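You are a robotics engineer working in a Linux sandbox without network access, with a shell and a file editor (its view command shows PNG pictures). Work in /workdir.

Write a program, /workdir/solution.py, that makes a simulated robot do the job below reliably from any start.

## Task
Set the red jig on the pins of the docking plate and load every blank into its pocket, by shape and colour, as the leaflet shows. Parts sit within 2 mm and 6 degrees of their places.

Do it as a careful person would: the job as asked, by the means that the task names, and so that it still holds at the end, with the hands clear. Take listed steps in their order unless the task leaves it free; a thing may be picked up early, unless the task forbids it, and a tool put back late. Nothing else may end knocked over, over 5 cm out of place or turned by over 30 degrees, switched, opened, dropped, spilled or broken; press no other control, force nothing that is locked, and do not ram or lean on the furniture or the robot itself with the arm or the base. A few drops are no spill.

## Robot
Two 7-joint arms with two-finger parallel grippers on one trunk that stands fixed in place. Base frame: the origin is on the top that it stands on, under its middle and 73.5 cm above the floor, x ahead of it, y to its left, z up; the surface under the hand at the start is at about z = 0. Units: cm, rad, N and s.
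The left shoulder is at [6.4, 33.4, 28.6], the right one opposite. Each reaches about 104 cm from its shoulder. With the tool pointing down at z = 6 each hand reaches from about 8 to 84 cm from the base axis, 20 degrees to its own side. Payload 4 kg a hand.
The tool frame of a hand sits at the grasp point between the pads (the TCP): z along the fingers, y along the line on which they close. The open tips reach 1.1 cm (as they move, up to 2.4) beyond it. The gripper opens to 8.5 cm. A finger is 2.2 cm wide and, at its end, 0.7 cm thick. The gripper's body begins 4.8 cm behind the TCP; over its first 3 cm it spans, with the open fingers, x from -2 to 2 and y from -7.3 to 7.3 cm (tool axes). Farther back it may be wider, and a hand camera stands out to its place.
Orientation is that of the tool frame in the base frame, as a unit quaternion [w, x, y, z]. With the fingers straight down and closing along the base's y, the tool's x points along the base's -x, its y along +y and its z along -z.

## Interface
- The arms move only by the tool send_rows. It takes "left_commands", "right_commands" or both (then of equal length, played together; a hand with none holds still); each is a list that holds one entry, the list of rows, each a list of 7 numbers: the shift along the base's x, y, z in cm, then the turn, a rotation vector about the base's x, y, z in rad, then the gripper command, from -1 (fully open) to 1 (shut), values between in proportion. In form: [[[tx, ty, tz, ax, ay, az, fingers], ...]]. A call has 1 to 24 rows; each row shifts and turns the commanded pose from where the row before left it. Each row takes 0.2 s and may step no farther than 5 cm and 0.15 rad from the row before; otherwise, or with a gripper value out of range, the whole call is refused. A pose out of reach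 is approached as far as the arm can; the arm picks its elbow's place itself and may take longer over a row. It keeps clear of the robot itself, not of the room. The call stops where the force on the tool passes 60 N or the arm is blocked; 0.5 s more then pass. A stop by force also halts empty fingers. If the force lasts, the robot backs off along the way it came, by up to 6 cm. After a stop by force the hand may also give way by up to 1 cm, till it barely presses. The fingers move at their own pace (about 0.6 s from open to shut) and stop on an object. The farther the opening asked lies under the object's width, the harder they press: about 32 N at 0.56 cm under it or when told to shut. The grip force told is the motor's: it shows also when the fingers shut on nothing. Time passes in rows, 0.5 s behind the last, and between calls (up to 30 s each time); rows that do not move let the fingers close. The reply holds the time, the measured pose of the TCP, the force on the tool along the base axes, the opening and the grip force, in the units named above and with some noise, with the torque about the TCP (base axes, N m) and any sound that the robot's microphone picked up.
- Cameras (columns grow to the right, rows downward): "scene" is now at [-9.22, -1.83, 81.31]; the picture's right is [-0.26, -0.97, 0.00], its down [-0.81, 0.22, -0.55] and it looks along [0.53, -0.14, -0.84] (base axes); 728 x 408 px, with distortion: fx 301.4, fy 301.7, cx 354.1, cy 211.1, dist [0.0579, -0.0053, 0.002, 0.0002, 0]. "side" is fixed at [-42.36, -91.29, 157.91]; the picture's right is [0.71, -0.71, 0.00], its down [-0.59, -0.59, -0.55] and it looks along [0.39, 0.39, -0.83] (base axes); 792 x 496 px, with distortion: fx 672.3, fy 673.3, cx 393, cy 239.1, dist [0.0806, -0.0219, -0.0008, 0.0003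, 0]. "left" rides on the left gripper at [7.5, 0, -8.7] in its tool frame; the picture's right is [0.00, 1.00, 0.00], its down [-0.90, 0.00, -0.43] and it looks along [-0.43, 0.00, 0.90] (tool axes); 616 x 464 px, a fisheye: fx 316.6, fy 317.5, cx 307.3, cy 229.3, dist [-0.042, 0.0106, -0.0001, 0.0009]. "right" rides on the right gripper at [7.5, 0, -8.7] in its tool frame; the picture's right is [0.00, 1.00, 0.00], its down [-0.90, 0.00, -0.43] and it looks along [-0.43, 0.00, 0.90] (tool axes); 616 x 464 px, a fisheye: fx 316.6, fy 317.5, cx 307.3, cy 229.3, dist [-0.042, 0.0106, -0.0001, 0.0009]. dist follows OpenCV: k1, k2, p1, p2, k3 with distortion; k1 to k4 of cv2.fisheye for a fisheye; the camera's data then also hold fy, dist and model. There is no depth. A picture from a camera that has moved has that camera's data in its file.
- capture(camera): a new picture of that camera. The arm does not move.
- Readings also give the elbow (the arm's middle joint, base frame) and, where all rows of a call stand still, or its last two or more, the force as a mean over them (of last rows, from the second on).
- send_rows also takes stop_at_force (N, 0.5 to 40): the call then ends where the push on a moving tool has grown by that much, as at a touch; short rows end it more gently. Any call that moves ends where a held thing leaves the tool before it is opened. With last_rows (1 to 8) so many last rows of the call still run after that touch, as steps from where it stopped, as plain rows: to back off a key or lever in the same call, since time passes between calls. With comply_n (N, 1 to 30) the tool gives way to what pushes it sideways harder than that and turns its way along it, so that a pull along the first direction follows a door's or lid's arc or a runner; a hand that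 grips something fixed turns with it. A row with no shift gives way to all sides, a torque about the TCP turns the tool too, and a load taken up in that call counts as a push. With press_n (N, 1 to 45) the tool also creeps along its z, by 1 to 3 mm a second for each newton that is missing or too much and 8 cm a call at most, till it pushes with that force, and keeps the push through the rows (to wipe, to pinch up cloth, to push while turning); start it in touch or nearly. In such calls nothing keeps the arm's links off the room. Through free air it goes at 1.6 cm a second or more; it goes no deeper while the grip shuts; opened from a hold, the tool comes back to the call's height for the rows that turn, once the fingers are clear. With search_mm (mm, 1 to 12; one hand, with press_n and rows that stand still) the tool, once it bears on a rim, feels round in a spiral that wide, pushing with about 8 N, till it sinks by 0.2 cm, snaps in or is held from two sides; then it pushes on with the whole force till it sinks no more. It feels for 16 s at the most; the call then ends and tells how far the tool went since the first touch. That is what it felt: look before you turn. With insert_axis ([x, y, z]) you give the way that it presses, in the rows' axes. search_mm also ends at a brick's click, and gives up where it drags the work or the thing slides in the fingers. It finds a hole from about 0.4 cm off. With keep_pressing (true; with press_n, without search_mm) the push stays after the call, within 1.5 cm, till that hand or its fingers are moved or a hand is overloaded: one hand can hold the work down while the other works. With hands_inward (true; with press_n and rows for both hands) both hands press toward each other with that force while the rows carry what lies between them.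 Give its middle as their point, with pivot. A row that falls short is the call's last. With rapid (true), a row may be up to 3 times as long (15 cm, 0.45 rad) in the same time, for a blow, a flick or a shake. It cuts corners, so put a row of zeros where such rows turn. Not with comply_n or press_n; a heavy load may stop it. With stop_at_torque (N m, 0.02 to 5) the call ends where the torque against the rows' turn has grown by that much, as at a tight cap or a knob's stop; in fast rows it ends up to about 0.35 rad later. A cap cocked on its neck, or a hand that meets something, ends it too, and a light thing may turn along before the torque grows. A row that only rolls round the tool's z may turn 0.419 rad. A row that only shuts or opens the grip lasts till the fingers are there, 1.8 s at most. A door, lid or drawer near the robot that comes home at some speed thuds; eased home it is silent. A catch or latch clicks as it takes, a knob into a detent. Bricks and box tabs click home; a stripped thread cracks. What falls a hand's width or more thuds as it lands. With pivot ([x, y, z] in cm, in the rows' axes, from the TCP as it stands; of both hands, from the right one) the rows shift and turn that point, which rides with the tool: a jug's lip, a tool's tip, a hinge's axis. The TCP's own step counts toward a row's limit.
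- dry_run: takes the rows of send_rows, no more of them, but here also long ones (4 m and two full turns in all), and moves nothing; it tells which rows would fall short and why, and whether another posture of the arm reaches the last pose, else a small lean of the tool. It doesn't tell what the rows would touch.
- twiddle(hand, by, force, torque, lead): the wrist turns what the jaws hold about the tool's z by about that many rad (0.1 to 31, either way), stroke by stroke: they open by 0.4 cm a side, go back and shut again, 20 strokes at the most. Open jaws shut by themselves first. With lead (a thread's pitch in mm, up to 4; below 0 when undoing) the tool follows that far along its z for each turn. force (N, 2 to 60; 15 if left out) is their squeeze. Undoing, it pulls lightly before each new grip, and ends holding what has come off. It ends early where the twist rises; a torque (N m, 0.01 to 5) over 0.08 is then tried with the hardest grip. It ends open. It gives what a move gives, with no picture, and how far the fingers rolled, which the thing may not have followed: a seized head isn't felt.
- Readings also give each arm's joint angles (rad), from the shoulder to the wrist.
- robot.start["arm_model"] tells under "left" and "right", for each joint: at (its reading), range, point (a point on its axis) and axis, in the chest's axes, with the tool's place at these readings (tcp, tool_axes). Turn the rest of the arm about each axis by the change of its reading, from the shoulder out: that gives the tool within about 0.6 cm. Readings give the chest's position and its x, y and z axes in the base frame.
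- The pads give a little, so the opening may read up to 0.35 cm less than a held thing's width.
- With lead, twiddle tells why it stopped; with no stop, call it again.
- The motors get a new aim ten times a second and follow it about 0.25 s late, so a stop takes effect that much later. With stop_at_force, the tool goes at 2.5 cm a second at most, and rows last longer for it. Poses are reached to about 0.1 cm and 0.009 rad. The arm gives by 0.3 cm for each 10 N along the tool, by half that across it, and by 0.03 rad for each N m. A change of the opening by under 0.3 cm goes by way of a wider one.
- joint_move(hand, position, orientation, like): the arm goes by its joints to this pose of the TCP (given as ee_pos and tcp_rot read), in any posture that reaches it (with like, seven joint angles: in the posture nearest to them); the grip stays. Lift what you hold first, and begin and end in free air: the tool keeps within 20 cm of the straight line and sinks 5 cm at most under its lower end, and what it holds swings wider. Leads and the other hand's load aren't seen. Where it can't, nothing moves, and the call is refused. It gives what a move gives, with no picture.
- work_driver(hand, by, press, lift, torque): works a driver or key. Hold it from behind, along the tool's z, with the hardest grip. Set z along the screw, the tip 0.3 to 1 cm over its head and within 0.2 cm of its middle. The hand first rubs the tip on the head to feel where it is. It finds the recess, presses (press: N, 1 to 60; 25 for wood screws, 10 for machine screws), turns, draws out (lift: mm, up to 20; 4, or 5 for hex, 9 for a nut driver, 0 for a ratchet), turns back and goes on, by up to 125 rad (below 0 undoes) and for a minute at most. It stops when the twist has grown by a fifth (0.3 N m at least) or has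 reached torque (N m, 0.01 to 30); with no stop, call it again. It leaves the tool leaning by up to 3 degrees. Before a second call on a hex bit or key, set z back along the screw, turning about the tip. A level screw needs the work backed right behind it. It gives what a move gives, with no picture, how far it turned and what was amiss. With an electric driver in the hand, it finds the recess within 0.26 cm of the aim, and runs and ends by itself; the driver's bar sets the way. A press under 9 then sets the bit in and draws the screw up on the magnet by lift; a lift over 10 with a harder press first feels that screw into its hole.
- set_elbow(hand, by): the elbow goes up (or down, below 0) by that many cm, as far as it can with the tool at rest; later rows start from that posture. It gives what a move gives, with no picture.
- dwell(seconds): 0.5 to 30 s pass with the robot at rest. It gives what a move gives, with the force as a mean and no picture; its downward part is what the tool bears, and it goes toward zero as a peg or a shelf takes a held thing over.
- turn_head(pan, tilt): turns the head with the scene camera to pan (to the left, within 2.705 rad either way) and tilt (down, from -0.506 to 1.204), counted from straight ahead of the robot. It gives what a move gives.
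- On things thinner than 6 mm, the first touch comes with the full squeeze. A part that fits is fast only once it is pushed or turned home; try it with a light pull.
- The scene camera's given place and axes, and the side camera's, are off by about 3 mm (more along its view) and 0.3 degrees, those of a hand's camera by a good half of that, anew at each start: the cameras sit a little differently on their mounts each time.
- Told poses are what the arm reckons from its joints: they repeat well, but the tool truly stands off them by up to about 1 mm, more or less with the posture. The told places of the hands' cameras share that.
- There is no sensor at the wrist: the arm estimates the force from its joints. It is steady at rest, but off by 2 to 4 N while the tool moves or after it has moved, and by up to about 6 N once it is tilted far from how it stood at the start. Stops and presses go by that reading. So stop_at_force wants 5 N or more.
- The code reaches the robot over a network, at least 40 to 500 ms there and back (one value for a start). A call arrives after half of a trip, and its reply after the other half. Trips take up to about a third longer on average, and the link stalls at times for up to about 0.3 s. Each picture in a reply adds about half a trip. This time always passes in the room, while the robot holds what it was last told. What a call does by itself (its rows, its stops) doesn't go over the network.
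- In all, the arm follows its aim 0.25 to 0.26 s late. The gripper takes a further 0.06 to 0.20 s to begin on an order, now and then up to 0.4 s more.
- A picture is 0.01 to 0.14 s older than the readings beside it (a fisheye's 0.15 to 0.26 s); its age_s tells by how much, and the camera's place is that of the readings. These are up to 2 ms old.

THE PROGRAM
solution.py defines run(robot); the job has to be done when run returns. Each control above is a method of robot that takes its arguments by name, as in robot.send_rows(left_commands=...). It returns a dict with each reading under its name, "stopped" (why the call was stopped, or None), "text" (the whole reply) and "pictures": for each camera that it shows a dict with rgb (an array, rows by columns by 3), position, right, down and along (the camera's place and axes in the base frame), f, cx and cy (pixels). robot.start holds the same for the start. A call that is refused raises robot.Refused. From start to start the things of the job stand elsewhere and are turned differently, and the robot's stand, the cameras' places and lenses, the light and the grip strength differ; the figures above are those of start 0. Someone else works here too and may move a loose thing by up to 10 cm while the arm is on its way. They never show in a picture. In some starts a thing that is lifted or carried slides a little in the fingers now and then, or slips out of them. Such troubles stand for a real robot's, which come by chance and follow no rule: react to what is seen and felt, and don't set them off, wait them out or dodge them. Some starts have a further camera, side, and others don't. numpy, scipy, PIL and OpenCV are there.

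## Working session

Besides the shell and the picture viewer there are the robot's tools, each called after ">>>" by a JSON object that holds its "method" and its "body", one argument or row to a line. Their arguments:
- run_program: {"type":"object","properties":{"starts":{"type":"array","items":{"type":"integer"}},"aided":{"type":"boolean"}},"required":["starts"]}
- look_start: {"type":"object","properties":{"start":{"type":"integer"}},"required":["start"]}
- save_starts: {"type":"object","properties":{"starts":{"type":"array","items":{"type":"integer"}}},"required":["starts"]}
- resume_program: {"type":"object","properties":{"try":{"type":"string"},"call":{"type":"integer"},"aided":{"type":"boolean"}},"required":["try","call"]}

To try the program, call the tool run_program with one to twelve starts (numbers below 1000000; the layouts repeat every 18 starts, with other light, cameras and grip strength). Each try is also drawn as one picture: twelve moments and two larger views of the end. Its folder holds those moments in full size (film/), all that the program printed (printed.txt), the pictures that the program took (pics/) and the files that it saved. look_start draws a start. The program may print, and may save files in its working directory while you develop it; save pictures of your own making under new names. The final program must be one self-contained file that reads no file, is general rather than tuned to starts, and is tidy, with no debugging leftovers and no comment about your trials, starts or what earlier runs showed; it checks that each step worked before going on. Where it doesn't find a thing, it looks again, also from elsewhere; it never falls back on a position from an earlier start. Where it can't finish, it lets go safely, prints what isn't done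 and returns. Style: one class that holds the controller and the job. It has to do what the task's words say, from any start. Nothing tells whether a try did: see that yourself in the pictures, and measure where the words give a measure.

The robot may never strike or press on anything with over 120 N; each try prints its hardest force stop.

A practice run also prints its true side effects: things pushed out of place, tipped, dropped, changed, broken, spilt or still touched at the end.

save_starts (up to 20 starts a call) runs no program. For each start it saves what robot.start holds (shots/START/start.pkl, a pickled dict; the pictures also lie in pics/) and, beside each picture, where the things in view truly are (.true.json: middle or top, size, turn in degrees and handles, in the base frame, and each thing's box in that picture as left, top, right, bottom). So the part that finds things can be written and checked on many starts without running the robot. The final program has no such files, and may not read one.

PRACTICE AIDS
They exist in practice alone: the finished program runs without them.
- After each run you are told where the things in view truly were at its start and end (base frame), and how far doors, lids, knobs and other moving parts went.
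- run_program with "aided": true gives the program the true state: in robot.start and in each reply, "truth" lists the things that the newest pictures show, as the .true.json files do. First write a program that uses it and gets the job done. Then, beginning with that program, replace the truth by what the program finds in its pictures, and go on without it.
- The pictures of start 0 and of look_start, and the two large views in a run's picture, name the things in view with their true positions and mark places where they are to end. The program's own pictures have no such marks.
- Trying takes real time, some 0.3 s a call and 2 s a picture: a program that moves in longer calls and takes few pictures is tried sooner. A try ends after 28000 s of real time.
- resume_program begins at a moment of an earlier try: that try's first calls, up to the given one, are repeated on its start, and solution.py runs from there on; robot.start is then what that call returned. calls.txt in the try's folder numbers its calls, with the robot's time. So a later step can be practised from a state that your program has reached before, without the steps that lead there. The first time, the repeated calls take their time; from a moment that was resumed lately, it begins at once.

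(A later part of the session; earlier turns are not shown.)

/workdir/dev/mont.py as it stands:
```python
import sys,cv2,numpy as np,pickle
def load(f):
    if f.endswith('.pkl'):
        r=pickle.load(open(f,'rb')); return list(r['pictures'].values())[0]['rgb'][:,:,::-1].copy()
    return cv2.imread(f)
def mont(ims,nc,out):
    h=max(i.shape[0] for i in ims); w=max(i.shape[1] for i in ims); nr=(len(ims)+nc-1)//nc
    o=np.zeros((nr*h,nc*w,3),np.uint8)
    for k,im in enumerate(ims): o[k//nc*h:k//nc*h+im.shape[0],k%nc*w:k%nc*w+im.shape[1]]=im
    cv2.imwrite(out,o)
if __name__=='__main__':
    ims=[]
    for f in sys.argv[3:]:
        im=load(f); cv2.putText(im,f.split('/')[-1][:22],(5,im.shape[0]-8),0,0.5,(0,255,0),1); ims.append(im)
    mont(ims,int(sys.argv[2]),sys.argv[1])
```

```bash
cd /workdir && sed -n 1,330p src/e_job.py
```

```text
# ---------------------------------------------------------------- the controller and the job

class JigLoader:
    """Finds the things on the bench, docks the jig and loads it; one hand works at a time."""

    def __init__(self, robot):
        self.robot, self.readings = robot, robot.start
        self.hand = "right"
        self.openings = {hand: FULL_OPENING for hand in SHOULDERS}
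        self.mounts = {}  # each hand camera's correction, once it is measured
        self.plate = self.leaflet = None
        self.jig, self.docked = None, False
        self.loose, self.seated = [], {}  # the known blanks: lying about, and by pocket
        self.load = None  # the plan for what the hand holds
        self.astray = None  # a thing that has left the hand and has to be found again
        self.surveys = 0

    # ---- moving

    def pose(self):
        w, *xyz = self.readings[self.hand + "_tcp_rot"]
        axes = Rotation.from_quat([*xyz, w]).as_matrix() * [-1, 1, -1]
        return pose_from(np.array(self.readings[self.hand + "_ee_pos"]) - TIP * axes[:, 2], axes)

    def width(self):
        return self.readings[self.hand + "_grip_width"]

    def from_here(self, path):
        poses = np.array([self.pose(), *path])
        poses[:, 3] = np.unwrap(poses[:, 3])
        return poses

    def send(self, rows, **options):
        """Play rows; tells whether they ran to their end. Raises if the load has left the fingers."""
        for first in range(0, len(rows), 24):
            self.readings = self.robot.send_rows(**{self.hand + "_commands": [rows[first:first + 24]]}, **options)
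            if self.load and abs(self.width() - self.load.width) > 0.5:
                self.astray = SimpleNamespace(kind=self.load.kind, pose=self.load_pose())
                self.load = None
                raise RuntimeError(f"the {self.astray.kind} piece slipped out of the fingers")
            if self.readings["stopped"]:
                return False
        return True

    def rest(self, count=1):
        return count * [[0.0] * 6 + [1 - 2 * self.openings[self.hand] / FULL_OPENING]]

    def move(self, *path, stride=4.0, rest=0, **options):
        """Lead the hand through poses, pausing at each corner; tells whether it got to the end."""
        poses, rows = self.from_here(path), []
        for leg in zip(poses, poses[1:]):
            if rows and np.abs(leg[1] - leg[0]).max() < 0.01:
                continue
            rows += self.rest(len(rows) > 0) + rows_along(between(leg, stride, 0.14), self.openings[self.hand])
        return self.send(rows + self.rest(rest), **options)

    def follow(self, path):
        """Go along a path through free air and come to rest."""
        stride = 4.0 if not self.load else 2.0 if self.load.kind == "jig" else 3.0
        if not self.move(*path, stride=stride, rest=2):
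            raise RuntimeError(f"the {self.hand} hand was stopped on its way: {self.readings['stopped']}")

    def settle(self, goal):
        """Go the short way to a pose, gently, and take out what the arm misses it by."""
        for _ in range(3):
            if not self.move(goal, stride=0.5, rest=1, stop_at_force=10):
                return False
            distance, angle = apart(self.pose(), goal)
            if distance < 0.04 and angle < 0.006:
                break
        return True

    def set_fingers(self, opening):
        self.openings[self.hand] = opening
        self.send(self.rest(2))

    def in_reach(self, path):
        poses = between(self.from_here(path), 40, 1.6)
        try:
            reply = self.robot.dry_run(**{self.hand + "_commands": [rows_along(poses, self.openings[self.hand])]})
        except self.robot.Refused:
            return False
        return "fall short" not in reply["text"]

    # ---- planning

    def solids(self, ignored):
        """What the hand has to keep off, as (outline, pose of the top, weight of the height over it)."""
        solids = [(rectangle(300, 300), pose_of(0, 0, 0), 4), (PLATE, self.plate, 4),
                  (regular(12, 5.9), pose_of(0, 0, 5), 1), (rectangle(10.2, 3.3), pose_of(-2.7, 0, 13), 1),
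                  (rectangle(150, 20), combined(self.plate, pose_of(0, BENCH_BACK + 20, 99)), 1)]
        for side in (-1, 1):
            solids += [(regular(12, 5.9), pose_of(6, 33 * side, 36), 1),
                       (rectangle(20, 99), combined(self.plate, pose_of(side * (BENCH_SIDE + 25), 0, 20)), 1)]
        solids += [(regular(6, 1.1), combined(self.plate, pose_of(x, 0, PIN_HEIGHT)), 1) for x in PINS]
        if self.jig and self.jig is not ignored:
            solids += [(JIG.outline, self.jig.pose, 4), (HANDLE, raised(self.jig.pose, HANDLE_HEIGHT), 1)]
        return solids + [(SHAPES[blank.kind].outline, blank.pose, 1)
                         for blank in [*self.loose, *self.seated.values()] if blank is not ignored]

    def gaps(self, points, ignored=None):
        """How far, up to 1 cm, each set of points keeps from each obstacle."""
        gaps = [np.minimum(sheet_gap(self.leaflet, points).min(axis=-1) - 0.4, 1)]
        for polygon, pose, weight in self.solids(ignored):
            gap, low = np.ones(points.shape[:-1]), points[..., 2] < pose[2] + 1
            local = seen_from(pose, points[low])
            gap[low] = np.maximum(polygon_gap(polygon, local), weight * local[:, 2])
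            gaps.append(np.minimum(gap.min(axis=-1), 1))
        return np.stack(gaps, axis=-1)

    def crowding(self, poses, points, ignored=None):
        """The cost of how close a hand comes to things at each pose; endless where it would touch."""
        gaps = self.gaps(placed(points, poses), ignored)
        return np.where(gaps.min(axis=-1) < 0.12, np.inf, 8 * (np.maximum(0.8 - gaps, 0) ** 2).sum(axis=-1))

    @staticmethod
    def strain(hand, *poses):
        """The cost of how close an arm comes to its limits at these poses; endless beyond them."""
        slack = np.min([arm_state(hand, pose)[1] for pose in poses], axis=0)
        return np.where(slack < 0, np.inf, 2 * np.maximum(1 - slack, 0))

    def routes(self, start, goal, points, need, ignored=None):
        """Paths on which these points of the hand keep clear and the arm in its range, the easiest first."""
        ends = np.array([start, goal])
        room = np.minimum(self.gaps(placed(points, ends), ignored).min(axis=0), need) - 0.03
        least = min(arm_state(self.hand, ends)[1].min(), 0.0) - 0.02
        detours = [(0, 0, 0.5, 0.5), (0, 0, 0, 1), (0, 0, 1, 0)]
        detours += [(x, y, 0.5, turned) for x, y in [(0, 0), *regular(8, 8), *regular(8, 20)] for turned in (0, 0.5, 1)]
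        short, paths = wrap(goal[3] - start[3]), []
        for turn, rise in product((short, short - np.copysign(2 * PI, short)), (None, 0, 2.5, 7, 15, 27)):
            end = np.array([*goal[:3], start[3] + turn, *goal[4:]])
            first, last = start.copy(), end.copy()
            if rise is not None:
                first[2] = last[2] = max(start[2], end[2], min(start[2], end[2]) + rise)
            for x, y, gone, turned in detours:
                via = first + (last - first) * np.repeat([gone, turned], 3) + pose_of(x, y, 0)
                paths.append(np.array([start, first, via, last, end]))
        legs = np.diff(paths, axis=1)
        lengths = np.maximum(np.linalg.norm(legs[..., :3] * [1, 1, 2], axis=2), 20 * np.linalg.norm(legs[..., 3:], axis=2))
        for index in np.argsort(lengths.sum(axis=1).round(3), kind="stable"):
            path = paths[index][[0, 1, 3, 4]] if index % len(detours) == 0 else paths[index]
            poses = between(path, 1.5, 0.12)
            rolls, slack = arm_state(self.hand, poses)
            if slack.min() >= least and np.abs(np.diff(rolls)).max() < 2:
                if (self.gaps(placed(points, poses), ignored) >= room).all():
                    yield list(between(path, 1000, 3.0)[1:])

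    def free_routes(self, goal, opening):
        return self.routes(self.pose(), goal, hand_points(opening), 0.95)

    def laden_routes(self, start, goal, plan, hold):
        points = np.vstack([hand_points(plan.width), placed(skin_of(plan.kind), inverse(hold))])
        return self.routes(start, goal, points, 0.6, plan.thing)

    def plans(self, thing, target):
        """Ways to pick a thing up and, if there is a target, to put it there, the cheapest first."""
        holds, widths, costs, alike = grips_of(thing.kind)
        picks = combined(thing.pose, holds)
        looks = combined(picks, pose_of(0, 0, JIG_STANDOFF if thing.kind == "jig" else STANDOFF))
        fingers = np.array([hand_points(width, self.play(thing.kind)) for width in widths])
        costs = costs + self.crowding(picks, fingers, thing) + self.crowding(looks, fingers, thing)
        if target is not None:
            places = combined(target, holds)
            fingers = np.array([hand_points(width, RELEASE_PLAY) for width in widths])
            place_costs = self.crowding(places, fingers, thing)
        plans = []
        for hand in SHOULDERS:
            rolls = arm_state(hand, picks)[0]
            totals = costs + self.strain(hand, picks, looks, raised(picks, LIFT))
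            if hand == self.hand:
                here = self.pose()
                totals += 0.3 * np.abs(rolls - arm_state(hand, here)[0]) - self.close_to(looks)
            totals += 4.0 * (hand != ("left" if thing.kind == "jig" else "right")) + 1.5 * (hand != self.hand)
            if target is None:
                pairs = np.where(np.eye(len(holds)), totals, np.inf)
            else:
                ends = place_costs + self.strain(hand, places, raised(places, LIFT))
                turns = np.abs(rolls[:, None] - arm_state(hand, places)[0])
                pairs = np.where(alike, totals[:, None] + ends + 0.3 * turns, np.inf)
            for i in np.argsort(pairs.min(axis=1))[:12]:
                plans += [SimpleNamespace(cost=pairs[i, j], hand=hand, thing=thing, kind=thing.kind, width=widths[i],
                                          look=looks[i], pick=picks[i], pick_hold=holds[i], hold=holds[j],
                                          place=None if target is None else places[j])
                          for j in np.argsort(pairs[i])[:2] if np.isfinite(pairs[i, j])]
        return sorted(plans, key=lambda plan: plan.cost)

    @staticmethod
    def play(kind):
        return 2 * GRIP_PLAY if kind == "jig" else GRIP_PLAY

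    def close_to(self, poses):
        """Whether the hand is all but at each of these poses."""
        offsets = poses - self.pose()
        return (np.linalg.norm(offsets[..., :3], axis=-1) < 2) & (np.abs(wrap(offsets[..., 3:])).max(axis=-1) < 0.25)

    def routed(self, plan):
        """Give a plan its approach; tells whether the arm can go all of its way."""
        plan.approach = next(self.free_routes(plan.look, plan.width + self.play(plan.kind)), None)
        lifted, carry = raised(plan.pick, LIFT), []
        if plan.approach and plan.place is not None:
            carry = next(self.laden_routes(lifted, raised(plan.place, LIFT), plan, plan.pick_hold), None)
            carry = carry and [*carry, plan.place]
        return None not in (plan.approach, carry) and self.in_reach([*plan.approach, plan.pick, lifted, *carry])

    def choose(self, things, target):
        """The easiest plan that the arm can follow; without a place if the thing needs a new grip on the way."""
        here = self.pose()
        for thing in sorted(things, key=lambda thing: np.linalg.norm(thing.pose[:2] - here[:2])):
            plans = self.plans(thing, target)
            if not plans or plans[0].cost > 8:
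                plans += [changed(plan, cost=plan.cost + 5) for plan in self.plans(thing, None)]
            plans.sort(key=lambda plan: plan.cost)
            for hand in dict.fromkeys(plan.hand for plan in plans):
                self.use(hand)
                for plan in plans:
                    if plan.hand == hand and self.routed(plan):
                        return plan
        return None

    def travel(self, goals):
        """Take the empty hand to the first of these poses that it can get to; tells whether it could."""
        for goal in goals:
            for path in islice(self.free_routes(goal, self.openings[self.hand]), 2):
                if self.in_reach(path):
                    self.follow(path)
                    return True
        return False

    def views_of(self, hand, point, distance, yaw):
        """Hand poses from which its camera looks at a point, the best first."""
        aims = np.array([pose_of(*point, yaw + turn, 0, tilt) for turn in np.arange(-PI, PI, PI / 8) for tilt in TILTS])
        poses = combined(aims, pose_of(0, 0, distance))
        costs = np.abs(aims[:, 3] - yaw) + 6 * np.abs(aims[:, 5]) + 3 * np.maximum(-aims[:, 5], 0) + self.strain(hand, poses)
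        costs += self.crowding(poses, hand_points(self.openings[hand], 2.0))
        return [poses[index] for index in np.argsort(costs)[:8] if np.isfinite(costs[index])]

    def look_at(self, point, distance, yaw=None):
        """A picture of a point from about that far beyond the fingertips."""
        if not self.travel(self.views_of(self.hand, point, distance, self.pose()[3] if yaw is None else yaw)):
            raise RuntimeError(f"the {self.hand} hand can't get a view of {np.round(point)}")
        return self.capture()

    def look_round(self, point, distances):
        """Pictures of a point from three sides."""
        x, y = SHOULDERS[self.hand][:2] - point[:2]
        turns = np.array([-1.9, 0.0, 1.9]) * (1 if wrap(self.pose()[3] - np.arctan2(y, x)) < 0 else -1)
        return [self.look_at(point, distance, np.arctan2(y, x) + turn) for turn, distance in zip(turns, distances)]

    def park(self):
        """Take the hand up and aside, out of the other one's way and the scene camera's sight."""
        side = np.sign(SHOULDERS[self.hand][1])
        spot = np.array([32, side * max(side * self.plate[1] + 42, 48), 8])
        self.openings[self.hand] = FULL_OPENING if self.pose()[2] > 12 else self.openings[self.hand]
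        if np.linalg.norm(self.pose()[:2] - spot[:2]) > 8 or self.pose()[2] < 18:
            self.travel(self.views_of(self.hand, spot, 20, self.pose()[3]))

    def use(self, hand):
        """Change to this hand, with its camera calibrated."""
        if hand != self.hand:
            self.park()
            self.hand = hand
        if hand not in self.mounts:
            self.calibrate()

    # ---- looking

    def capture(self):
        """A view from the working hand's camera, with its fingers masked out."""
        view = make_view(self.robot.capture(camera=self.hand)["pictures"][self.hand])
        sections = finger_sections(self.width())
        parts = [placed(np.vstack(pair) * [1, side, 1], self.pose())
                 for pair in zip(sections, sections[1:]) for side in (1, -1)]
        return without(remounted(view, self.mounts.get(self.hand, np.zeros(6))), parts, 5)

    def scene(self):
        return make_view(self.robot.capture(camera="scene")["pictures"]["scene"])

    def on_bench(self, points):
        x, y, _ = np.moveaxis(seen_from(self.plate, points), -1, 0)
        return (np.abs(x) < BENCH_SIDE) & (-BENCH_FRONT < y) & (y < BENCH_BACK)

    def leaflet_corners(self):
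        return placed(sheet_points(*(rectangle(SHEET_HALF_WIDTH, SHEET_LENGTH / 2) + [0, SHEET_LENGTH / 2]).T), self.leaflet)

    def find_fixtures(self):
        """Find the plate and the leaflet with the scene camera, turning the head if need be."""
        view = make_view(self.robot.start["pictures"]["scene"])
        for pan, tilt in ((0.0, 0.95), (-0.4, 0.95), (0.4, 0.95), (0.0, 0.8), (0.0, 1.1)):
            plate_score, plate = spot_plate(view, (38, 0), 35)
            self.plate = fit_edges([view], outline(PLATE, 0.5), plate, [1, 1, 0, 0.1, 0, 0], (3, 2, 2)).pose
            leaflet_score, self.leaflet = spot_leaflet(view, self.plate)
            if plate_score > 0.55 and leaflet_score > 0.5:
                return view
            for self.hand in SHOULDERS:
                here = self.pose()
                self.follow([raised(here, max(34 - here[2], 0)), pose_of(34, 1.5 * SHOULDERS[self.hand][1], 34, here[3])])
            self.readings = self.robot.turn_head(pan=pan, tilt=tilt)
            view = self.scene()
        self.plate = None
        raise RuntimeError("the docking plate or the leaflet is nowhere in sight")

    def find_jig(self, view):
        """Find the jig among the reddest places on the bench with the scene camera."""
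        grid = level_grid(np.array([*self.plate[:2], JIG_HEIGHT]), BENCH_SIDE, 1.0)
        for pan in (0.4, 0.0, -0.4, 0.8, None):
            view = without(view, [self.leaflet_corners()])
            red = np.clip(sample(redness(view.rgb), project(view, grid)), 0, 0.5)
            red = cv2.blur(red * (in_sight(view, grid) & self.on_bench(grid)), (17, 17))
            peaks = (red == cv2.dilate(red, np.ones((21, 21), np.uint8))) & (red > 0.04)
            for centre in grid[peaks][np.argsort(-red[peaks])][:3]:
                score, pose = spot_jig(view, centre, 9)
                if score > 0.35:
                    self.jig = SimpleNamespace(kind="jig", pose=pose)
                    return
            if pan is not None:
                self.park()
                self.readings = self.robot.turn_head(pan=pan, tilt=0.95)
                view = self.scene()
        raise RuntimeError("the jig is nowhere in sight")

    def fit_jig(self, views, pose, freedom, reaches=(6, 3, 2), hidden=(), **options):
        """Refine the jig's pose on what the handle and the blanks leave in sight of its face."""
        bodies = [body_of("jig", pose), *hidden, *(body_of(blank.kind, blank.pose) for blank in self.seated.values())]
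        return fit_edges([without(view, bodies, 4) for view in views], jig_edges(0.4), pose, freedom, reaches,
                         into_red=True, **options)

    def sight_jig(self, view, near):
        """The jig's pose in a hand camera's view, level or not, or None."""
```

```bash
cd /workdir && sed -n 330,700p src/e_job.py; cat dev/z_dev.py dev/lib.py
```

```text
        """The jig's pose in a hand camera's view, level or not, or None."""
        for height in (near[2], JIG_HEIGHT, JIG_HEIGHT + 0.8, JIG_HEIGHT + 1.8):
            pose = spot_jig(view, np.array([*near[:2], height]), 12)[1]
            fit = self.fit_jig([view], pose, [1, 1, 0.5, 0.1, 0.05, 0.05], (12, 8, 5, 3, 2))
            if fit.share > 0.55 and fit.count > 100:
                return fit.pose
        return None

    def calibrate(self):
        """Measure how the hand's camera sits on its mount, from three views of the jig."""
        height = JIG_HEIGHT + PLATE_HEIGHT * self.docked
        for _ in range(3):
            views = self.look_round(self.jig.pose[:3], (16, 8, 12))
            pose = self.sight_jig(views[-1], self.jig.pose)
            if pose is None:
                self.find_jig(self.scene())
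                continue
            self.jig.pose = pose_of(*pose[:2], height, pose[3])
            fit = self.fit_jig(views, self.jig.pose, [0.5, 0.5, 0, 0.03, 0, 0], (12, 8, 5, 3, 2, 2),
                               mount_freedom=np.repeat([0.25, 0.006], 3))
            if fit.share > 0.7:
                self.jig.pose, self.mounts[self.hand] = fit.pose, fit.mount
                return
        raise RuntimeError(f"the {self.hand} camera's views of the jig don't agree")

    def measure_plate(self):
        """Measure the plate from above, and move the leaflet by what the scene camera was off."""
        for distance in (17, 21, 14):
            view = self.look_at(self.plate[:3], distance)
            fit = fit_edges([view], outline(PLATE, 0.3), spot_plate(view, self.plate, 4)[1], [0.5, 0.5, 0, 0.05, 0, 0], (4, 3, 2, 2))
            if fit.share > 0.6:
                self.leaflet = combined(fit.pose, combined(inverse(self.plate), self.leaflet))
                self.plate = fit.pose
                return
        raise RuntimeError("the plate's edges can't be made out")

    def note_blanks(self, view):
        """Bring the list of loose blanks up to date with what a view shows on the table."""
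        view = without(view, [self.leaflet_corners()])
        found = []
        for spot in blank_spots(view, BLANK_HEIGHT):
            clear = self.on_bench(spot) and polygon_gap(PLATE, seen_from(self.plate, spot)) > 0.5
            pixel = pixel_size(view, spot)
            better = [blank for blank in self.loose if blank.pixel < pixel and np.linalg.norm(blank.pose[:2] - spot[:2]) < 1]
            if clear and pixel < 0.25 and len(found) < 20:
                found += better or [identify_blank(view, spot)]
        kept = [blank for blank in found if blank.score > 0.45]
        kept += [blank for blank in self.loose if pixel_size(view, blank.pose[:3]) > 0.1 or blank.pose[2] > BLANK_HEIGHT + 0.2
                 or not in_sight(view, placed(regular(8, 2.2), blank.pose)).all()]
        self.loose = []
        for blank in kept:
            if all(np.linalg.norm(blank.pose[:2] - other.pose[:2]) > 2.2 for other in self.loose):
                self.loose.append(blank)

    def survey(self):
        """Look over the next part of the bench, beginning beside the plate; each round goes closer."""
        spots = placed(list(product(np.arange(-44, 50, 22), np.arange(-26, 25, 22))), self.plate) * [1, 1, 0]
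        spots = [spot for spot in spots if sheet_gap(self.leaflet, spot) > 2 and polygon_gap(PLATE, seen_from(self.plate, spot)) > 0]
        spots.sort(key=lambda spot: np.linalg.norm(seen_from(self.plate, spot)[:2] - (30, -2)))
        rounds, index = divmod(self.surveys, len(spots))
        self.surveys += 1
        yaw = self.pose()[3] + 2.0 * rounds * (index == 0)
        for hand in sorted(SHOULDERS, key=lambda hand: abs(SHOULDERS[hand][1] - spots[index][1] + 15)):
            if self.views_of(hand, spots[index], 20 - 5 * (rounds % 2), yaw):
                self.use(hand)
                if self.travel(self.views_of(hand, spots[index], 20 - 5 * (rounds % 2), yaw)):
                    return self.note_blanks(self.capture())
        return None

    def observe(self, thing):
        """Look at a thing from just before the grip; it is forgotten if it isn't there."""
        view = self.capture()
        if thing.kind == "jig":
            pose = self.sight_jig(view, thing.pose)
            if pose is None:
                self.park()
                self.find_jig(self.scene())
                return False
            thing.pose = pose
            return True
        if thing.pose[2] > BLANK_HEIGHT + 0.2:
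            fit = fit_edges([view], blank_edges(SHAPES[thing.kind].outline), thing.pose, [0.2, 0.2, 0, 0.05, 0, 0], (5, 3, 2))
            if fit.share < 0.35:
                self.loose.remove(thing)
                self.astray = thing
                raise RuntimeError(f"the {thing.kind} blank isn't where it fell")
            thing.pose = fit.pose
        else:
            self.loose = [blank for blank in self.loose if blank is not thing]
            self.note_blanks(view)
        return True

    def load_pose(self):
        return combined(self.pose(), inverse(self.load.hold))

    def pocket_pose(self, index, jig):
        _, x, y, turn = POCKETS[index]
        return combined(jig, pose_of(x, y, BLANK_HEIGHT - POCKET_DEPTH, turn))

    def sits_in_pocket(self, index, views):
        """Whether the views show a blank lying flat and square in its pocket."""
        kind = POCKETS[index][0]
        others = [body_of("jig", self.jig.pose)]
        views = [without(view, others) for view in views]
        target = self.pocket_pose(index, self.jig.pose)
        lean = 0.05 * (len(views) > 1)
        fit = fit_edges(views, outline(SHAPES[kind].outline, 0.2), target, [0.1, 0.1, 2 * lean, 0.03 * (SHAPES[kind] is not ROUND), lean, lean], (4, 3, 2))
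        distance, angle = apart(fit.pose, target)
        self.last_fit = fit, distance, angle
        return fit.share > 0.45 and distance < 0.2 and angle < 0.09

    def find_astray(self):
        """Find a thing that has left the hand, wherever and however it lies."""
        kind, near = self.astray.kind, self.astray.pose
        if kind == "jig":
            self.jig.pose = pose_of(*near[:2], JIG_HEIGHT + 1.5, near[3])
            self.rise(8)
            pose = self.sight_jig(self.look_at(self.jig.pose[:3], 14), self.jig.pose)
            if pose is None:
                self.park()
                self.find_jig(self.scene())
            else:
                self.jig.pose = pose
        else:
            self.rise(4)
            self.set_fingers(FULL_OPENING)
            views = self.look_round(np.array([*near[:2], 2.0]), (10, 10, 10))
            known = [body_of(thing.kind, thing.pose) for thing in [self.jig, *self.seated.values(), *self.loose]]
            blank = trace_blank([without(view, [self.leaflet_corners(), *known]) for view in views], kind, near)
            if blank:
                self.loose.append(blank)
            for view in views:
                self.note_blanks(view)
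        self.astray = None

    # ---- handling

    def rise(self, height):
        self.move(raised(self.pose(), height), stride=1.5, rest=2)

    def take(self, kind, target):
        """Find a thing of this kind, look at it closely, grip it and lift it."""
        seen = False
        for _ in range(40):
            plan = self.choose([self.jig] if kind == "jig" else [blank for blank in self.loose if blank.kind == kind], target)
            if plan is None and kind == "jig":
                break
            if plan is None:
                self.survey()
                seen = False
            elif seen and self.close_to(plan.look):
                return self.grip(plan)
            else:
                self.openings[self.hand] = plan.width + self.play(kind)
                self.follow(plan.approach)
                seen = self.observe(plan.thing)
        raise LookupError(f"no {kind} piece that a hand can take was found")

    def grip(self, plan):
        self.openings[self.hand] = plan.width + self.play(plan.kind)
        over = combined(plan.pick, pose_of(0, 0, 2.6 if plan.kind == "jig" else 1.4))
        gripped = self.move(over, stride=2.0) and self.settle(plan.pick)
        if gripped:
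            self.set_fingers(0.0)
            gripped = abs(self.width() - plan.width) < 0.25
        if not gripped:
            self.set_fingers(plan.width + self.play(plan.kind))
            self.move(plan.look, stride=1.5)
            raise RuntimeError(f"the grip on the {plan.kind} piece missed")
        self.loose = [blank for blank in self.loose if blank is not plan.thing]
        self.load = plan
        self.move(raised(plan.pick, LIFT), stride=1.0)

    def carry(self, place):
        """Bring the load over a place; tells whether there was a way."""
        for path in islice(self.laden_routes(self.pose(), raised(place, LIFT), self.load, self.load.hold), 3):
            if self.in_reach([*path, place]):
                self.follow(path)
                return True
        return False

    def lower(self, place):
        """Lower the load till it bears on something; tells how high over its place it stopped."""
        self.move(raised(place, -0.4), stride=0.2, stop_at_force=8)
        return self.pose()[2] - place[2]

    def release(self):
        load, self.load = self.load, None
        self.set_fingers(load.width + RELEASE_PLAY)
        self.move(raised(self.pose(), 1.5), combined(self.pose(), pose_of(0, 0, STANDOFF + 2 * (load.kind == "jig"))), stride=1.5, rest=2)

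    def set_down(self, target):
        """Put the load on a free spot of the table, from which a new grip can bring it to its target."""
        load, here = self.load, self.load_pose()
        if load.kind == "jig":
            options = [load.thing.pose]
        else:
            spots = placed(list(product(np.arange(-40, 50, 3), np.arange(-24, 13, 3))), self.plate) * [1, 1, 0] + (0, 0, BLANK_HEIGHT)
            spots = spots[self.gaps(spots[:, None] + level_grid(np.array([0, 0, -1.0]), 3, 1.5).reshape(-1, 3)).min(axis=1) > 0.95]
            options = np.array([pose_of(*spot, here[3] + turn) for spot in spots for turn in np.arange(-PI, PI, PI / 4)])
            places = combined(options, load.hold)
            costs = (0.1 * np.linalg.norm(options[:, :2] - here[:2], axis=1) + 0.05 * np.linalg.norm(options[:, :2] - target[:2], axis=1)
                     + 0.5 * np.abs(options[:, 3] - here[3]) + self.strain(self.hand, places, raised(places, LIFT)))
            best = np.argsort(costs)[:300]
            best = best[np.isfinite(costs[best] + self.crowding(places[best], hand_points(load.width, GRIP_PLAY)))]
            options = self.rated(options[best], target)
        for pose in options:
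            place = combined(pose, load.hold)
            if self.carry(place):
                self.lower(raised(place, -0.5))
                self.release()
                if load.kind != "jig":
                    self.loose.append(SimpleNamespace(kind=load.kind, pose=pose, pixel=1.0, score=1.0))
                return
        raise RuntimeError(f"there is no free spot for the {load.kind} piece")

    def rated(self, poses, target):
        """Those poses of the load from which it can go to its target easily, then the others."""
        put_off = []
        for pose in poses[::3]:
            plans = self.plans(SimpleNamespace(kind=self.load.kind, pose=pose), target)
            if plans and plans[0].cost < 6:
                yield pose
            else:
                put_off.append((plans[0].cost if plans else np.inf, pose))
        yield from (pose for _, pose in sorted(put_off, key=lambda pair: pair[0]))

    def aim(self, index):
        """Look at the load and at where it has to go; gives the hand's pose that seats it."""
        view, load, pose = self.capture(), self.load, self.load_pose()
        if load.kind == "jig":
            fit = self.fit_jig([view], pose, [0.5, 0.5, 0.3, 0.03, 0.02, 0.08], (16, 10, 6, 3, 2, 2))
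            if fit.share < 0.5:
                raise RuntimeError("the jig in the hand can't be made out")
            load.hold = combined(inverse(fit.pose), self.pose())
            return combined(raised(self.plate, JIG_HEIGHT), load.hold)
        jig = self.fit_jig([view], self.jig.pose, [0.1, 0.1, 0, 0.003, 0, 0], (4, 2, 2), [body_of(load.kind, pose)])
        shape = SHAPES[load.kind]
        fit = fit_edges([view], blank_edges(shape.outline, 0.1), pose, [0.1, 0.1, 0, 0.01 * (shape is not ROUND), 0, 0], (5, 3, 2))
        self.last_aim = jig, fit, pose
        if fit.share < 0.3 or apart(fit.pose, pose)[0] > 0.25:
            raise RuntimeError(f"the {load.kind} blank has slid in the fingers")
        return combined(self.pocket_pose(index, jig.pose), combined(inverse(fit.pose), self.pose()))

    def put(self, index):
        """Carry the load to its place and push it home, feeling for the hole if it stops on the rim."""
        if not self.carry(self.load.place):
            raise RuntimeError(f"there is no way for the {self.load.kind} piece")
        depth = PIN_HEIGHT if self.load.kind == "jig" else POCKET_DEPTH
        for _ in range(2):
            place = self.aim(index)
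            self.settle(raised(place, depth + 0.25))
            height = self.lower(place)
            if 0.25 < height < depth + 0.3:
                self.send(self.rest(2), press_n=10, search_mm=4, insert_axis=[0, 0, -1])
                height = self.pose()[2] - place[2]
            if height < 0.25:
                return self.release()
            self.move(raised(self.pose(), 1.0), raised(place, LIFT), stride=1.0, rest=2)
        raise RuntimeError(f"the {self.load.kind} piece doesn't go home")

    # ---- the job

    def in_place(self, index):
        """Check by a picture that what was just let go sits in its place."""
        if index is None:
            target = raised(self.plate, JIG_HEIGHT)
            self.jig.pose = target
            pose = self.sight_jig(self.capture(), target)
            distance, angle = (np.inf, 0) if pose is None else apart(pose, target)
            self.docked = distance < 0.3 and angle < 0.025
            thing, good = self.jig, self.docked
        else:
            thing = SimpleNamespace(kind=POCKETS[index][0], pose=self.pocket_pose(index, self.jig.pose))
            good = self.sits_in_pocket(index, [self.capture()])
            if good:
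                self.seated[index] = thing
        self.astray = None if good else thing
        return good

    def bring(self, index):
        """Bring the jig (no index) or a pocket's blank to its place, recovering from what goes wrong."""
        kind = "jig" if index is None else POCKETS[index][0]
        for _ in range(ATTEMPTS):
            target = raised(self.plate, JIG_HEIGHT) if index is None else self.pocket_pose(index, self.jig.pose)
            try:
                if self.load:
                    self.set_down(target)
                if self.astray:
                    self.find_astray()
                self.take(kind, target)
                if self.load.place is not None:
                    self.put(index)
                    if self.in_place(index):
                        return True
                    print(f"The {kind} piece doesn't sit right; it is taken up again.")
            except (RuntimeError, self.robot.Refused) as trouble:
                print(f"Trying again: {trouble}.")
            except LookupError as trouble:
                print(f"Giving this up for now: {trouble}.")
                break
        return False

    def inspect(self):
        """Look at the loaded jig from three sides; what doesn't sit right counts as astray again."""
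        self.openings[self.hand] = FULL_OPENING
        views = self.look_round(self.jig.pose[:3], (13, 13, 13))
        for index in list(self.seated):
            if not self.sits_in_pocket(index, views):
                print(f"The {POCKETS[index][0]} blank of pocket {index + 1} doesn't sit right.")
                self.astray = self.seated.pop(index)
                self.find_astray()

    def finish(self):
        """Let go safely, take the hand clear and tell what isn't done."""
        try:
            if self.load:
                self.lower(raised(self.pose(), -8))
                self.release()
            if self.plate is not None:
                self.park()
        except (RuntimeError, self.robot.Refused) as trouble:
            print(f"While taking the hand clear: {trouble}.")
        undone = [] if self.docked else ["the jig isn't on its pins"]
        undone += [f"pocket {index + 1} lacks its {pocket[0]} blank" for index, pocket in enumerate(POCKETS) if index not in self.seated]
        print("Not done: " + "; ".join(undone) + "." if undone else "The jig is docked and loaded.")

    def run(self):
        try:
            self.find_jig(self.find_fixtures())
            self.use("left")
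            self.measure_plate()
            if self.bring(None):
                self.use("right")
                for _ in range(3):
                    for index in range(len(POCKETS)):
                        if index not in self.seated:
                            self.bring(index)
                    if not self.load:
                        self.inspect()
                    if len(self.seated) == len(POCKETS):
                        break
        except (RuntimeError, self.robot.Refused) as trouble:
            print(f"Stopping: {trouble}.")
        finally:
            self.finish()


def run(robot):
    JigLoader(robot).run()


# ======== development wrapper (never in the final program)
import pickle as _pk, time as _tm, sys as _sys, traceback as _tb
np.set_printoptions(precision=2, suppress=True, linewidth=220)
class _Proxy:
    def __init__(s, robot):
        s.r = robot; s.Refused = robot.Refused; s.n = 0; s.job = None; s.truth = robot.start.get('truth'); s.caps = []; s.t0 = _tm.time(); s.dry = 0
        s.start = {k: v for k, v in robot.start.items() if k != 'truth'}
    def __getattr__(s, name):
        f = getattr(s.r, name)
        def call(**k):
            r = f(**k); s.n += 1; j = s.job; h = j.hand
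            st = [fr.name for fr in _tb.extract_stack()[:-1] if fr.name not in ('run', 'call', '<module>', 'wrapped', '<listcomp>')][-5:]
            if r.get('truth') is not None and name == 'capture': s.truth = r['truth']
            if name == 'capture':
                s.caps.append(dict(n=s.n, cam=k['camera'], stack=st, truth=r.get('truth'), pose=j.pose(), width=j.width(), mount=j.mounts.get(h), plate=j.plate, leaflet=j.leaflet,
                                   jig=j.jig and j.jig.pose.copy(), seated={i: (b.kind, b.pose) for i, b in j.seated.items()}, loose=[(b.kind, b.pose) for b in j.loose],
                                   load=j.load and (j.load.kind, j.load_pose()), astray=j.astray and (j.astray.kind, j.astray.pose), pic={a: b for a, b in r['pictures'][k['camera']].items() if a != 'rgb'}))
                cv2.imwrite('c%04d.png' % s.n, np.asarray(r['pictures'][k['camera']]['rgb'])[:, :, ::-1]); _pk.dump(s.caps, open('caps.pkl', 'wb'))
                print(f'  [{s.n}] capture', k['camera'], '/'.join(st))
            elif name == 'dry_run':
                if 'fall short' in r['text']: print(f'  [{s.n}] dry', r['text'][:150])
            else:
                j0 = j.readings; j.readings = r; p = j.pose(); j.readings = j0
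                rows = k.get(h + '_commands', [[]])[0]
                print(f'  [{s.n}] t{r["time_s"]:.0f}/{_tm.time()-s.t0:.0f} {st[-3:]}', h[0], len(rows), np.array2string(p, precision=3), 'w', r[h + '_grip_width'], 'F', r[h + '_contact_force'], 'q', np.array2string(np.array(r[h + '_joint angles']), precision=1), (r['stopped'] or '')[:110], r['text'].split('\n')[0][:200] if 'search_mm' in k else '')
            return {a: b for a, b in r.items() if a != 'truth'}
        return call
def _true(px, kind, pose):
    T = [t for t in (px.truth or []) if t['name'].startswith('red jig' if kind == 'jig' else kind) and ('blank' in t['name'] or kind == 'jig')]
    if not T: return ''
    t = min(T, key=lambda t: np.hypot(*(np.array(t['centre'][:2]) - pose[:2])))
    c = placed([(0, 0, 0.7 if kind == 'jig' else -0.7)], pose)[0]
    return f"TRUE-est {np.array(t['centre']) - c} yaw {np.degrees(wrap(np.radians(t['yaw']) - pose[3], 2 * PI / SHAPES[kind].repeats)):.1f} tilt {t['tilt']}"
def run(robot):
    px = _Proxy(robot); job = JigLoader(px); px.job = job
    def hook(name, after):
        f = getattr(job, name)
        def wrapped(*a, **k):
            r = None
            try:
                r = f(*a, **k); return r
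            finally:
                try: after(r, *a)
                except Exception as e: print('   hook error', name, repr(e))
        setattr(job, name, wrapped)
    hook('find_fixtures', lambda r: print('FIXTURES', job.plate, job.leaflet))
    hook('calibrate', lambda r: print('CALIB', job.hand, np.array2string(job.mounts[job.hand], precision=4), np.array2string(job.jig.pose, precision=3), _true(px, 'jig', job.jig.pose)))
    hook('measure_plate', lambda r: print('PLATE', np.array2string(job.plate, precision=3), job.leaflet))
    hook('note_blanks', lambda r, v: print('MAP', ' '.join(f'{b.kind}({b.pose[0]:.0f},{b.pose[1]:.0f}){b.score:.2f}' for b in job.loose)))
    hook('choose', lambda r, *a: print('PLAN', r and (r.kind, r.hand, round(float(r.cost), 1), r.width, r.pick, r.place, _true(px, r.kind, r.thing.pose))))
    def aim(r, i):
        if i is None: print('AIM jig', np.array2string(job.load.hold, precision=3), _true(px, 'jig', job.load_pose()))
        else:
            jig, fit, pose = job.last_aim
            print('AIM', i, job.load.kind, 'jig', np.array2string((jig.pose - job.jig.pose)[:4], precision=3), jig.count, '%.2f' % jig.share, 'blank', np.array2string(combined(inverse(pose), fit.pose)[:4], precision=3), fit.count, '%.2f' % fit.share, _true(px, job.load.kind, pose))
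    hook('aim', aim)
    hook('lower', lambda r, p: print('LOWER %.2f' % r, (job.pose() - p)[:2]))
    hook('sits_in_pocket', lambda r, i, v: print('SEAT', i, POCKETS[i][0], r, '%.2f %d d %.2f a %.3f' % (job.last_fit[0].share, job.last_fit[0].count, *job.last_fit[1:]), _true(px, POCKETS[i][0], job.pocket_pose(i, job.jig.pose))))
    hook('find_astray', lambda r: print('ASTRAY', [(b.kind, b.pose, round(b.score, 2), _true(px, b.kind, b.pose)) for b in job.loose if b.pixel == 0], job.jig.pose))
    try: job.run()
    except Exception: _tb.print_exc(file=_sys.stdout)
    print('REAL %.0f s, calls %d' % (_tm.time() - px.t0, px.n))
import sys,pickle,glob,json,time
sys.path.insert(0,'/workdir/dev')
from mont import mont
from cam import shot
_src=''.join(open(f).read() for f in sorted(glob.glob('/workdir/src/[a-y]_*.py')))
exec(compile(_src,'core','exec'))
np.set_printoptions(precision=2,suppress=True,linewidth=200)
def draw(im,view,pts,col,k=1):
    for u in project(view,pts):
        if np.all(np.abs(u)<5000): cv2.circle(im,tuple(((u+.5)*k).astype(int).tolist()),1 if k>1 else 0,col,-1)
def bgr(view,k=1):
    return cv2.resize(np.clip(view.rgb,0,255).astype(np.uint8)[:,:,::-1].copy(),None,fx=k,fy=k,interpolation=cv2.INTER_CUBIC)
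```

```bash
cd /workdir && cat solution.py; cut -c1-220 runs/008_start0/printed.txt | head -90; ls runs/007_start0 | head -20; ls runs/007_start0/film
```

```text
import numpy as np, pickle, time
from scipy.spatial.transform import Rotation as Rot
def down(yaw, pitch=0.0):
    return Rot.from_euler('z',yaw).as_matrix()@Rot.from_euler('y',pitch).as_matrix()@np.diag([-1.,1,-1])
class B:
    def __init__(s,robot):
        s.r=robot; s.last=robot.start; s.g={'left':-1,'right':-1}; s.n=0
    def pose(s,h):
        q=s.last[h+'_tcp_rot']; return np.array(s.last[h+'_ee_pos'],float),Rot.from_quat([*q[1:],q[0]]).as_matrix()
    def rows(s,h,p,R,step=4.5):
        p0,R0=s.pose(h); d=np.array(p)-p0; w=Rot.from_matrix(R@R0.T).as_rotvec()
        n=int(max(1,np.ceil(np.linalg.norm(d)/step),np.ceil(np.linalg.norm(w)/0.14)))
        return [[*(d/n),*(w/n),s.g[h]] for _ in range(n)]
    def send(s,h,rows,**k):
        for i in range(0,len(rows),24):
            t=time.time()
            s.last=s.r.send_rows(**{h+'_commands':[[[float(x) for x in r] for r in rows[i:i+24]]]},**k)
            print('send',h,len(rows),'t',s.last['time_s'],s.last[h+'_ee_pos'],s.last[h+'_tcp_rot'],'F',s.last[h+'_contact_force'],'w',s.last[h+'_grip_width'],s.last['stopped'],list(s.last.get('pictures',{})),'real %.2f'%(time.time()-t))
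            if s.last['stopped']: break
        return s.last
    def move(s,h,p,R,step=4.5,**k): return s.send(h,s.rows(h,p,R,step),**k)
    def grip(s,h,g):
        s.g[h]=g; return s.send(h,[[0,0,0,0,0,0,g]])
    def cap(s,c,tag=''):
        t=time.time()
        r=s.r.capture(camera=c); s.n+=1
        pickle.dump(dict(r,last=s.last),open(f'cap{s.n:03d}_{c}_{tag}.pkl','wb'))
        print('cap',s.n,c,tag,'real %.2f'%(time.time()-t))
        return r
def run(robot):
    np.set_printoptions(precision=3,suppress=True,linewidth=200)
    b=B(robot); h='right'; P,R=b.pose(h); rng=np.random.default_rng(0)
    def go(p,Rn,n=None,rest=0,tag='',**k):
        nonlocal P,R
        d=np.array(p)-P; w=Rot.from_matrix(Rn@R.T).as_rotvec()
        n=n or int(max(1,np.ceil(np.linalg.norm(d)/4),np.ceil(np.linalg.norm(w)/0.14)))
        t=time.time()
        b.last=robot.send_rows(right_commands=[[[*map(float,d/n),*map(float,w/n),0.]]*n+[[0.]*7]*rest],**k); P,R=np.array(p,float),Rn
        p1,R1=b.pose(h); print(tag,n,'err',p1-P,Rot.from_matrix(R1@R.T).as_rotvec(),'real %.2f'%(time.time()-t),b.last['time_s'])
    go([36,-45,12],down(2.5),tag='big')
    for i in range(3): go(P,R,tag='zero')
    for s in (.02,.05,.1,.3,1,3):
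        for i in range(4):
            v=rng.normal(size=3); go(P+v/np.linalg.norm(v)*s,R,tag=f'step{s}')
    for i in range(4): go(P+[0,0,-1],R,n=5,tag='down',stop_at_force=8)
    for i in range(2): go(P+[0,0,1],R,n=5,tag='press0',rest=3)
    for i in range(3): go(P+[0,0,-1],R,n=5,tag='comply',comply_n=3)
    def show(t): print(t,np.array(b.last[h+'_joint angles']),b.last[h+'_elbow'],b.last[h+'_ee_pos'],b.last['time_s'],b.last['stopped'],b.last['text'].split('\n')[0][:150])
    go([36,-45,12],down(0.3)); go([30,-58,12],down(0.3)); go([30,-58,12],down(2.5));go([30,-58,12],down(4.7)); go([32,-25,12],down(4.7)); show('swivel')
    b.last=robot.set_elbow(hand=h,by=-12); show('down')
    t=time.time(); b.last=robot.set_elbow(hand=h,by=30); show('up %.1f'%(time.time()-t))
    b.last=robot.set_elbow(hand=h,by=30); show('up')
    go(P,R,tag='zero')
    go([36,-45,12],down(2.5)); show('moved'); b.last=robot.set_elbow(hand=h,by=30); show('up')
big 18 err [-0.07  0.03 -0.15] [-0.001 -0.002 -0.001] real 4.35 4.2
zero 1 err [-0.1  -0.02 -0.12] [-0.001 -0.002 -0.004] real 0.89 5.0
zero 1 err [-0.11 -0.02 -0.12] [-0.001 -0.002 -0.004] real 0.78 5.8
zero 1 err [-0.11 -0.02 -0.12] [-0.001 -0.002 -0.004] real 1.69 6.6
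step0.02 1 err [-0.114 -0.016 -0.139] [-0.001 -0.002 -0.004] real 0.88 7.3
step0.02 1 err [-0.117  0.    -0.15 ] [-0.001 -0.002 -0.004] real 0.84 8.1
step0.02 1 err [-0.132 -0.01  -0.142] [-0.001 -0.002 -0.004] real 0.80 8.9
step0.02 1 err [-0.114 -0.002 -0.143] [-0.001 -0.002 -0.004] real 0.93 9.7
step0.05 1 err [-0.07   0.003 -0.119] [-0.001 -0.002 -0.004] real 0.84 10.5
step0.05 1 err [-0.032  0.031 -0.103] [-0.001 -0.002 -0.004] real 0.77 11.3
step0.05 1 err [-0.05  -0.015 -0.097] [-0.001 -0.002 -0.004] real 1.62 12.1
step0.05 1 err [-0.094  0.006 -0.109] [-0.001 -0.002 -0.004] real 0.76 12.8
step0.1 1 err [-0.081 -0.002 -0.155] [-0.001 -0.002 -0.004] real 0.87 13.6
step0.1 1 err [-0.083  0.071 -0.066] [-0.003 -0.003 -0.004] real 0.81 14.4
step0.1 1 err [-0.127  0.001 -0.181] [-0.001 -0.002 -0.004] real 0.88 15.2
step0.1 1 err [-0.056  0.07  -0.123] [-0.003 -0.003 -0.004] real 0.80 16.0
step0.3 1 err [-0.095  0.058 -0.122] [-0.003 -0.003 -0.004] real 0.81 16.8
step0.3 1 err [-0.097  0.031 -0.125] [-0.001 -0.002 -0.004] real 1.90 17.6
step0.3 1 err [-0.102  0.022 -0.166] [-0.001 -0.002 -0.004] real 0.97 18.4
step0.3 1 err [-0.094 -0.026 -0.074] [-0.003 -0.003 -0.004] real 0.93 19.1
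step1 1 err [-0.102  0.032 -0.133] [-0.003 -0.003 -0.004] real 0.80 19.9
step1 1 err [-0.093  0.096 -0.13 ] [-0.001 -0.002 -0.004] real 0.87 20.7
step1 1 err [-0.072  0.056 -0.144] [-0.003 -0.003 -0.004] real 0.94 21.5
step1 1 err [-0.069  0.033 -0.17 ] [-0.001 -0.002 -0.004] real 0.89 22.3
step3 1 err [-0.147  0.042 -0.117] [-0.001 -0.004 -0.001] real 1.56 23.1
step3 1 err [-0.034 -0.009 -0.121] [-0.003 -0.003 -0.004] real 0.80 23.9
step3 1 err [-0.067  0.004 -0.092] [-0.003 -0.001 -0.004] real 0.75 24.7
step3 1 err [-0.082  0.107 -0.111] [-0.002 -0.006 -0.004] real 0.87 25.5
down 5 err [-0.072  0.027 -0.141] [-0.001 -0.002 -0.004] real 1.69 27.1
down 5 err [-0.142  0.067 -0.111] [-0.001 -0.002 -0.004] real 1.87 28.7
down 5 err [-0.102  0.037 -0.131] [-0.001 -0.002 -0.004] real 2.40 30.3
down 5 err [-0.062 -0.003 -0.121] [-0.001 -0.002 -0.004] real 1.82 31.9
press0 5 err [-0.082  0.037 -0.081] [-0.001 -0.002 -0.004] real 1.75 34.0
press0 5 err [-0.072  0.017 -0.131] [-0.003 -0.003 -0.004] real 2.90 36.2
comply 5 err [ 0.048  0.177 -0.101] [-0.036  0.025  0.003] real 1.70 37.8
comply 5 err [ 0.028  0.167 -0.191] [-0.044  0.046  0.009] real 1.66 39.4
comply 5 err [ 0.068  0.147 -0.131] [-0.051  0.055  0.009] real 2.47 41.0
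 16 err [ 0.08  0.23 -0.07] [0.079 0.014 0.01 ] real 3.50 44.8
 4 err [ 0.15  0.22 -0.11] [0.077 0.014 0.014] real 2.88 46.9
 16 err [ 0.08  0.2  -0.12] [-0.053  0.057  0.009] real 4.11 51.4
 16 err [ 0.08  0.19 -0.15] [-0.013 -0.078  0.017] real 3.86 55.2
 9 err [ 0.05  0.3  -0.08] [-0.016 -0.078  0.014] real 2.82 57.6
swivel [-0.414  0.365 -0.944  2.36   0.641  0.595  0.541] [19.0, -39.58, 68.1] [32.05, -24.7, 11.92] 57.6 None time_s: 57.6
down [-0.641  0.855 -1.583  2.356  1.098  1.108 -0.049] [30.4, -52.68, 56.7] [32.01, -24.77, 11.9] 59.8 None time_s: 59.8
up 2.7 [-0.192  0.279 -0.635  2.367  0.422  0.52   0.787] [16.89, -35.82, 69.08] [32.05, -24.77, 11.92] 62.6 None time_s: 62.6
up [ 0.209  0.222 -0.154  2.381  0.154  0.48   1.08 ] [15.08, -31.59, 69.71] [32.05, -24.77, 11.93] 64.5 None time_s: 64.5
zero 1 err [ 0.06  0.22 -0.07] [-0.01  -0.078  0.014] real 0.77 65.2
 16 err [ 0.06  0.21 -0.1 ] [-0.054  0.052  0.009] real 3.56 69.0
moved [ 0.073  0.374  0.497  2.166 -0.168  0.677 -0.105] [21.58, -32.51, 67.61] [36.06, -44.79, 11.9] 69.0 None time_s: 69.0
up [ 0.075  0.374  0.496  2.166 -0.166  0.677 -0.105] [21.59, -32.39, 67.69] [36.06, -44.75, 11.9] 69.9 None time_s: 69.9
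c0005.png
c0008.png
c0011.png
c0014.png
c0017.png
c0027.png
c0034.png
c0040.png
c0043.png
c0046.png
c0049.png
c0052.png
c0061.png
c0067.png
c0070.png
c0073.png
c0081.png
c0092.png
c0099.png
c0102.png
00_0s.png
01_58s.png
02_110s.png
03_182s.png
04_288s.png
05_447s.png
06_729s.png
07_901s.png
08_1110s.png
09_1371s.png
10_1692s.png
11_2001s.png
```

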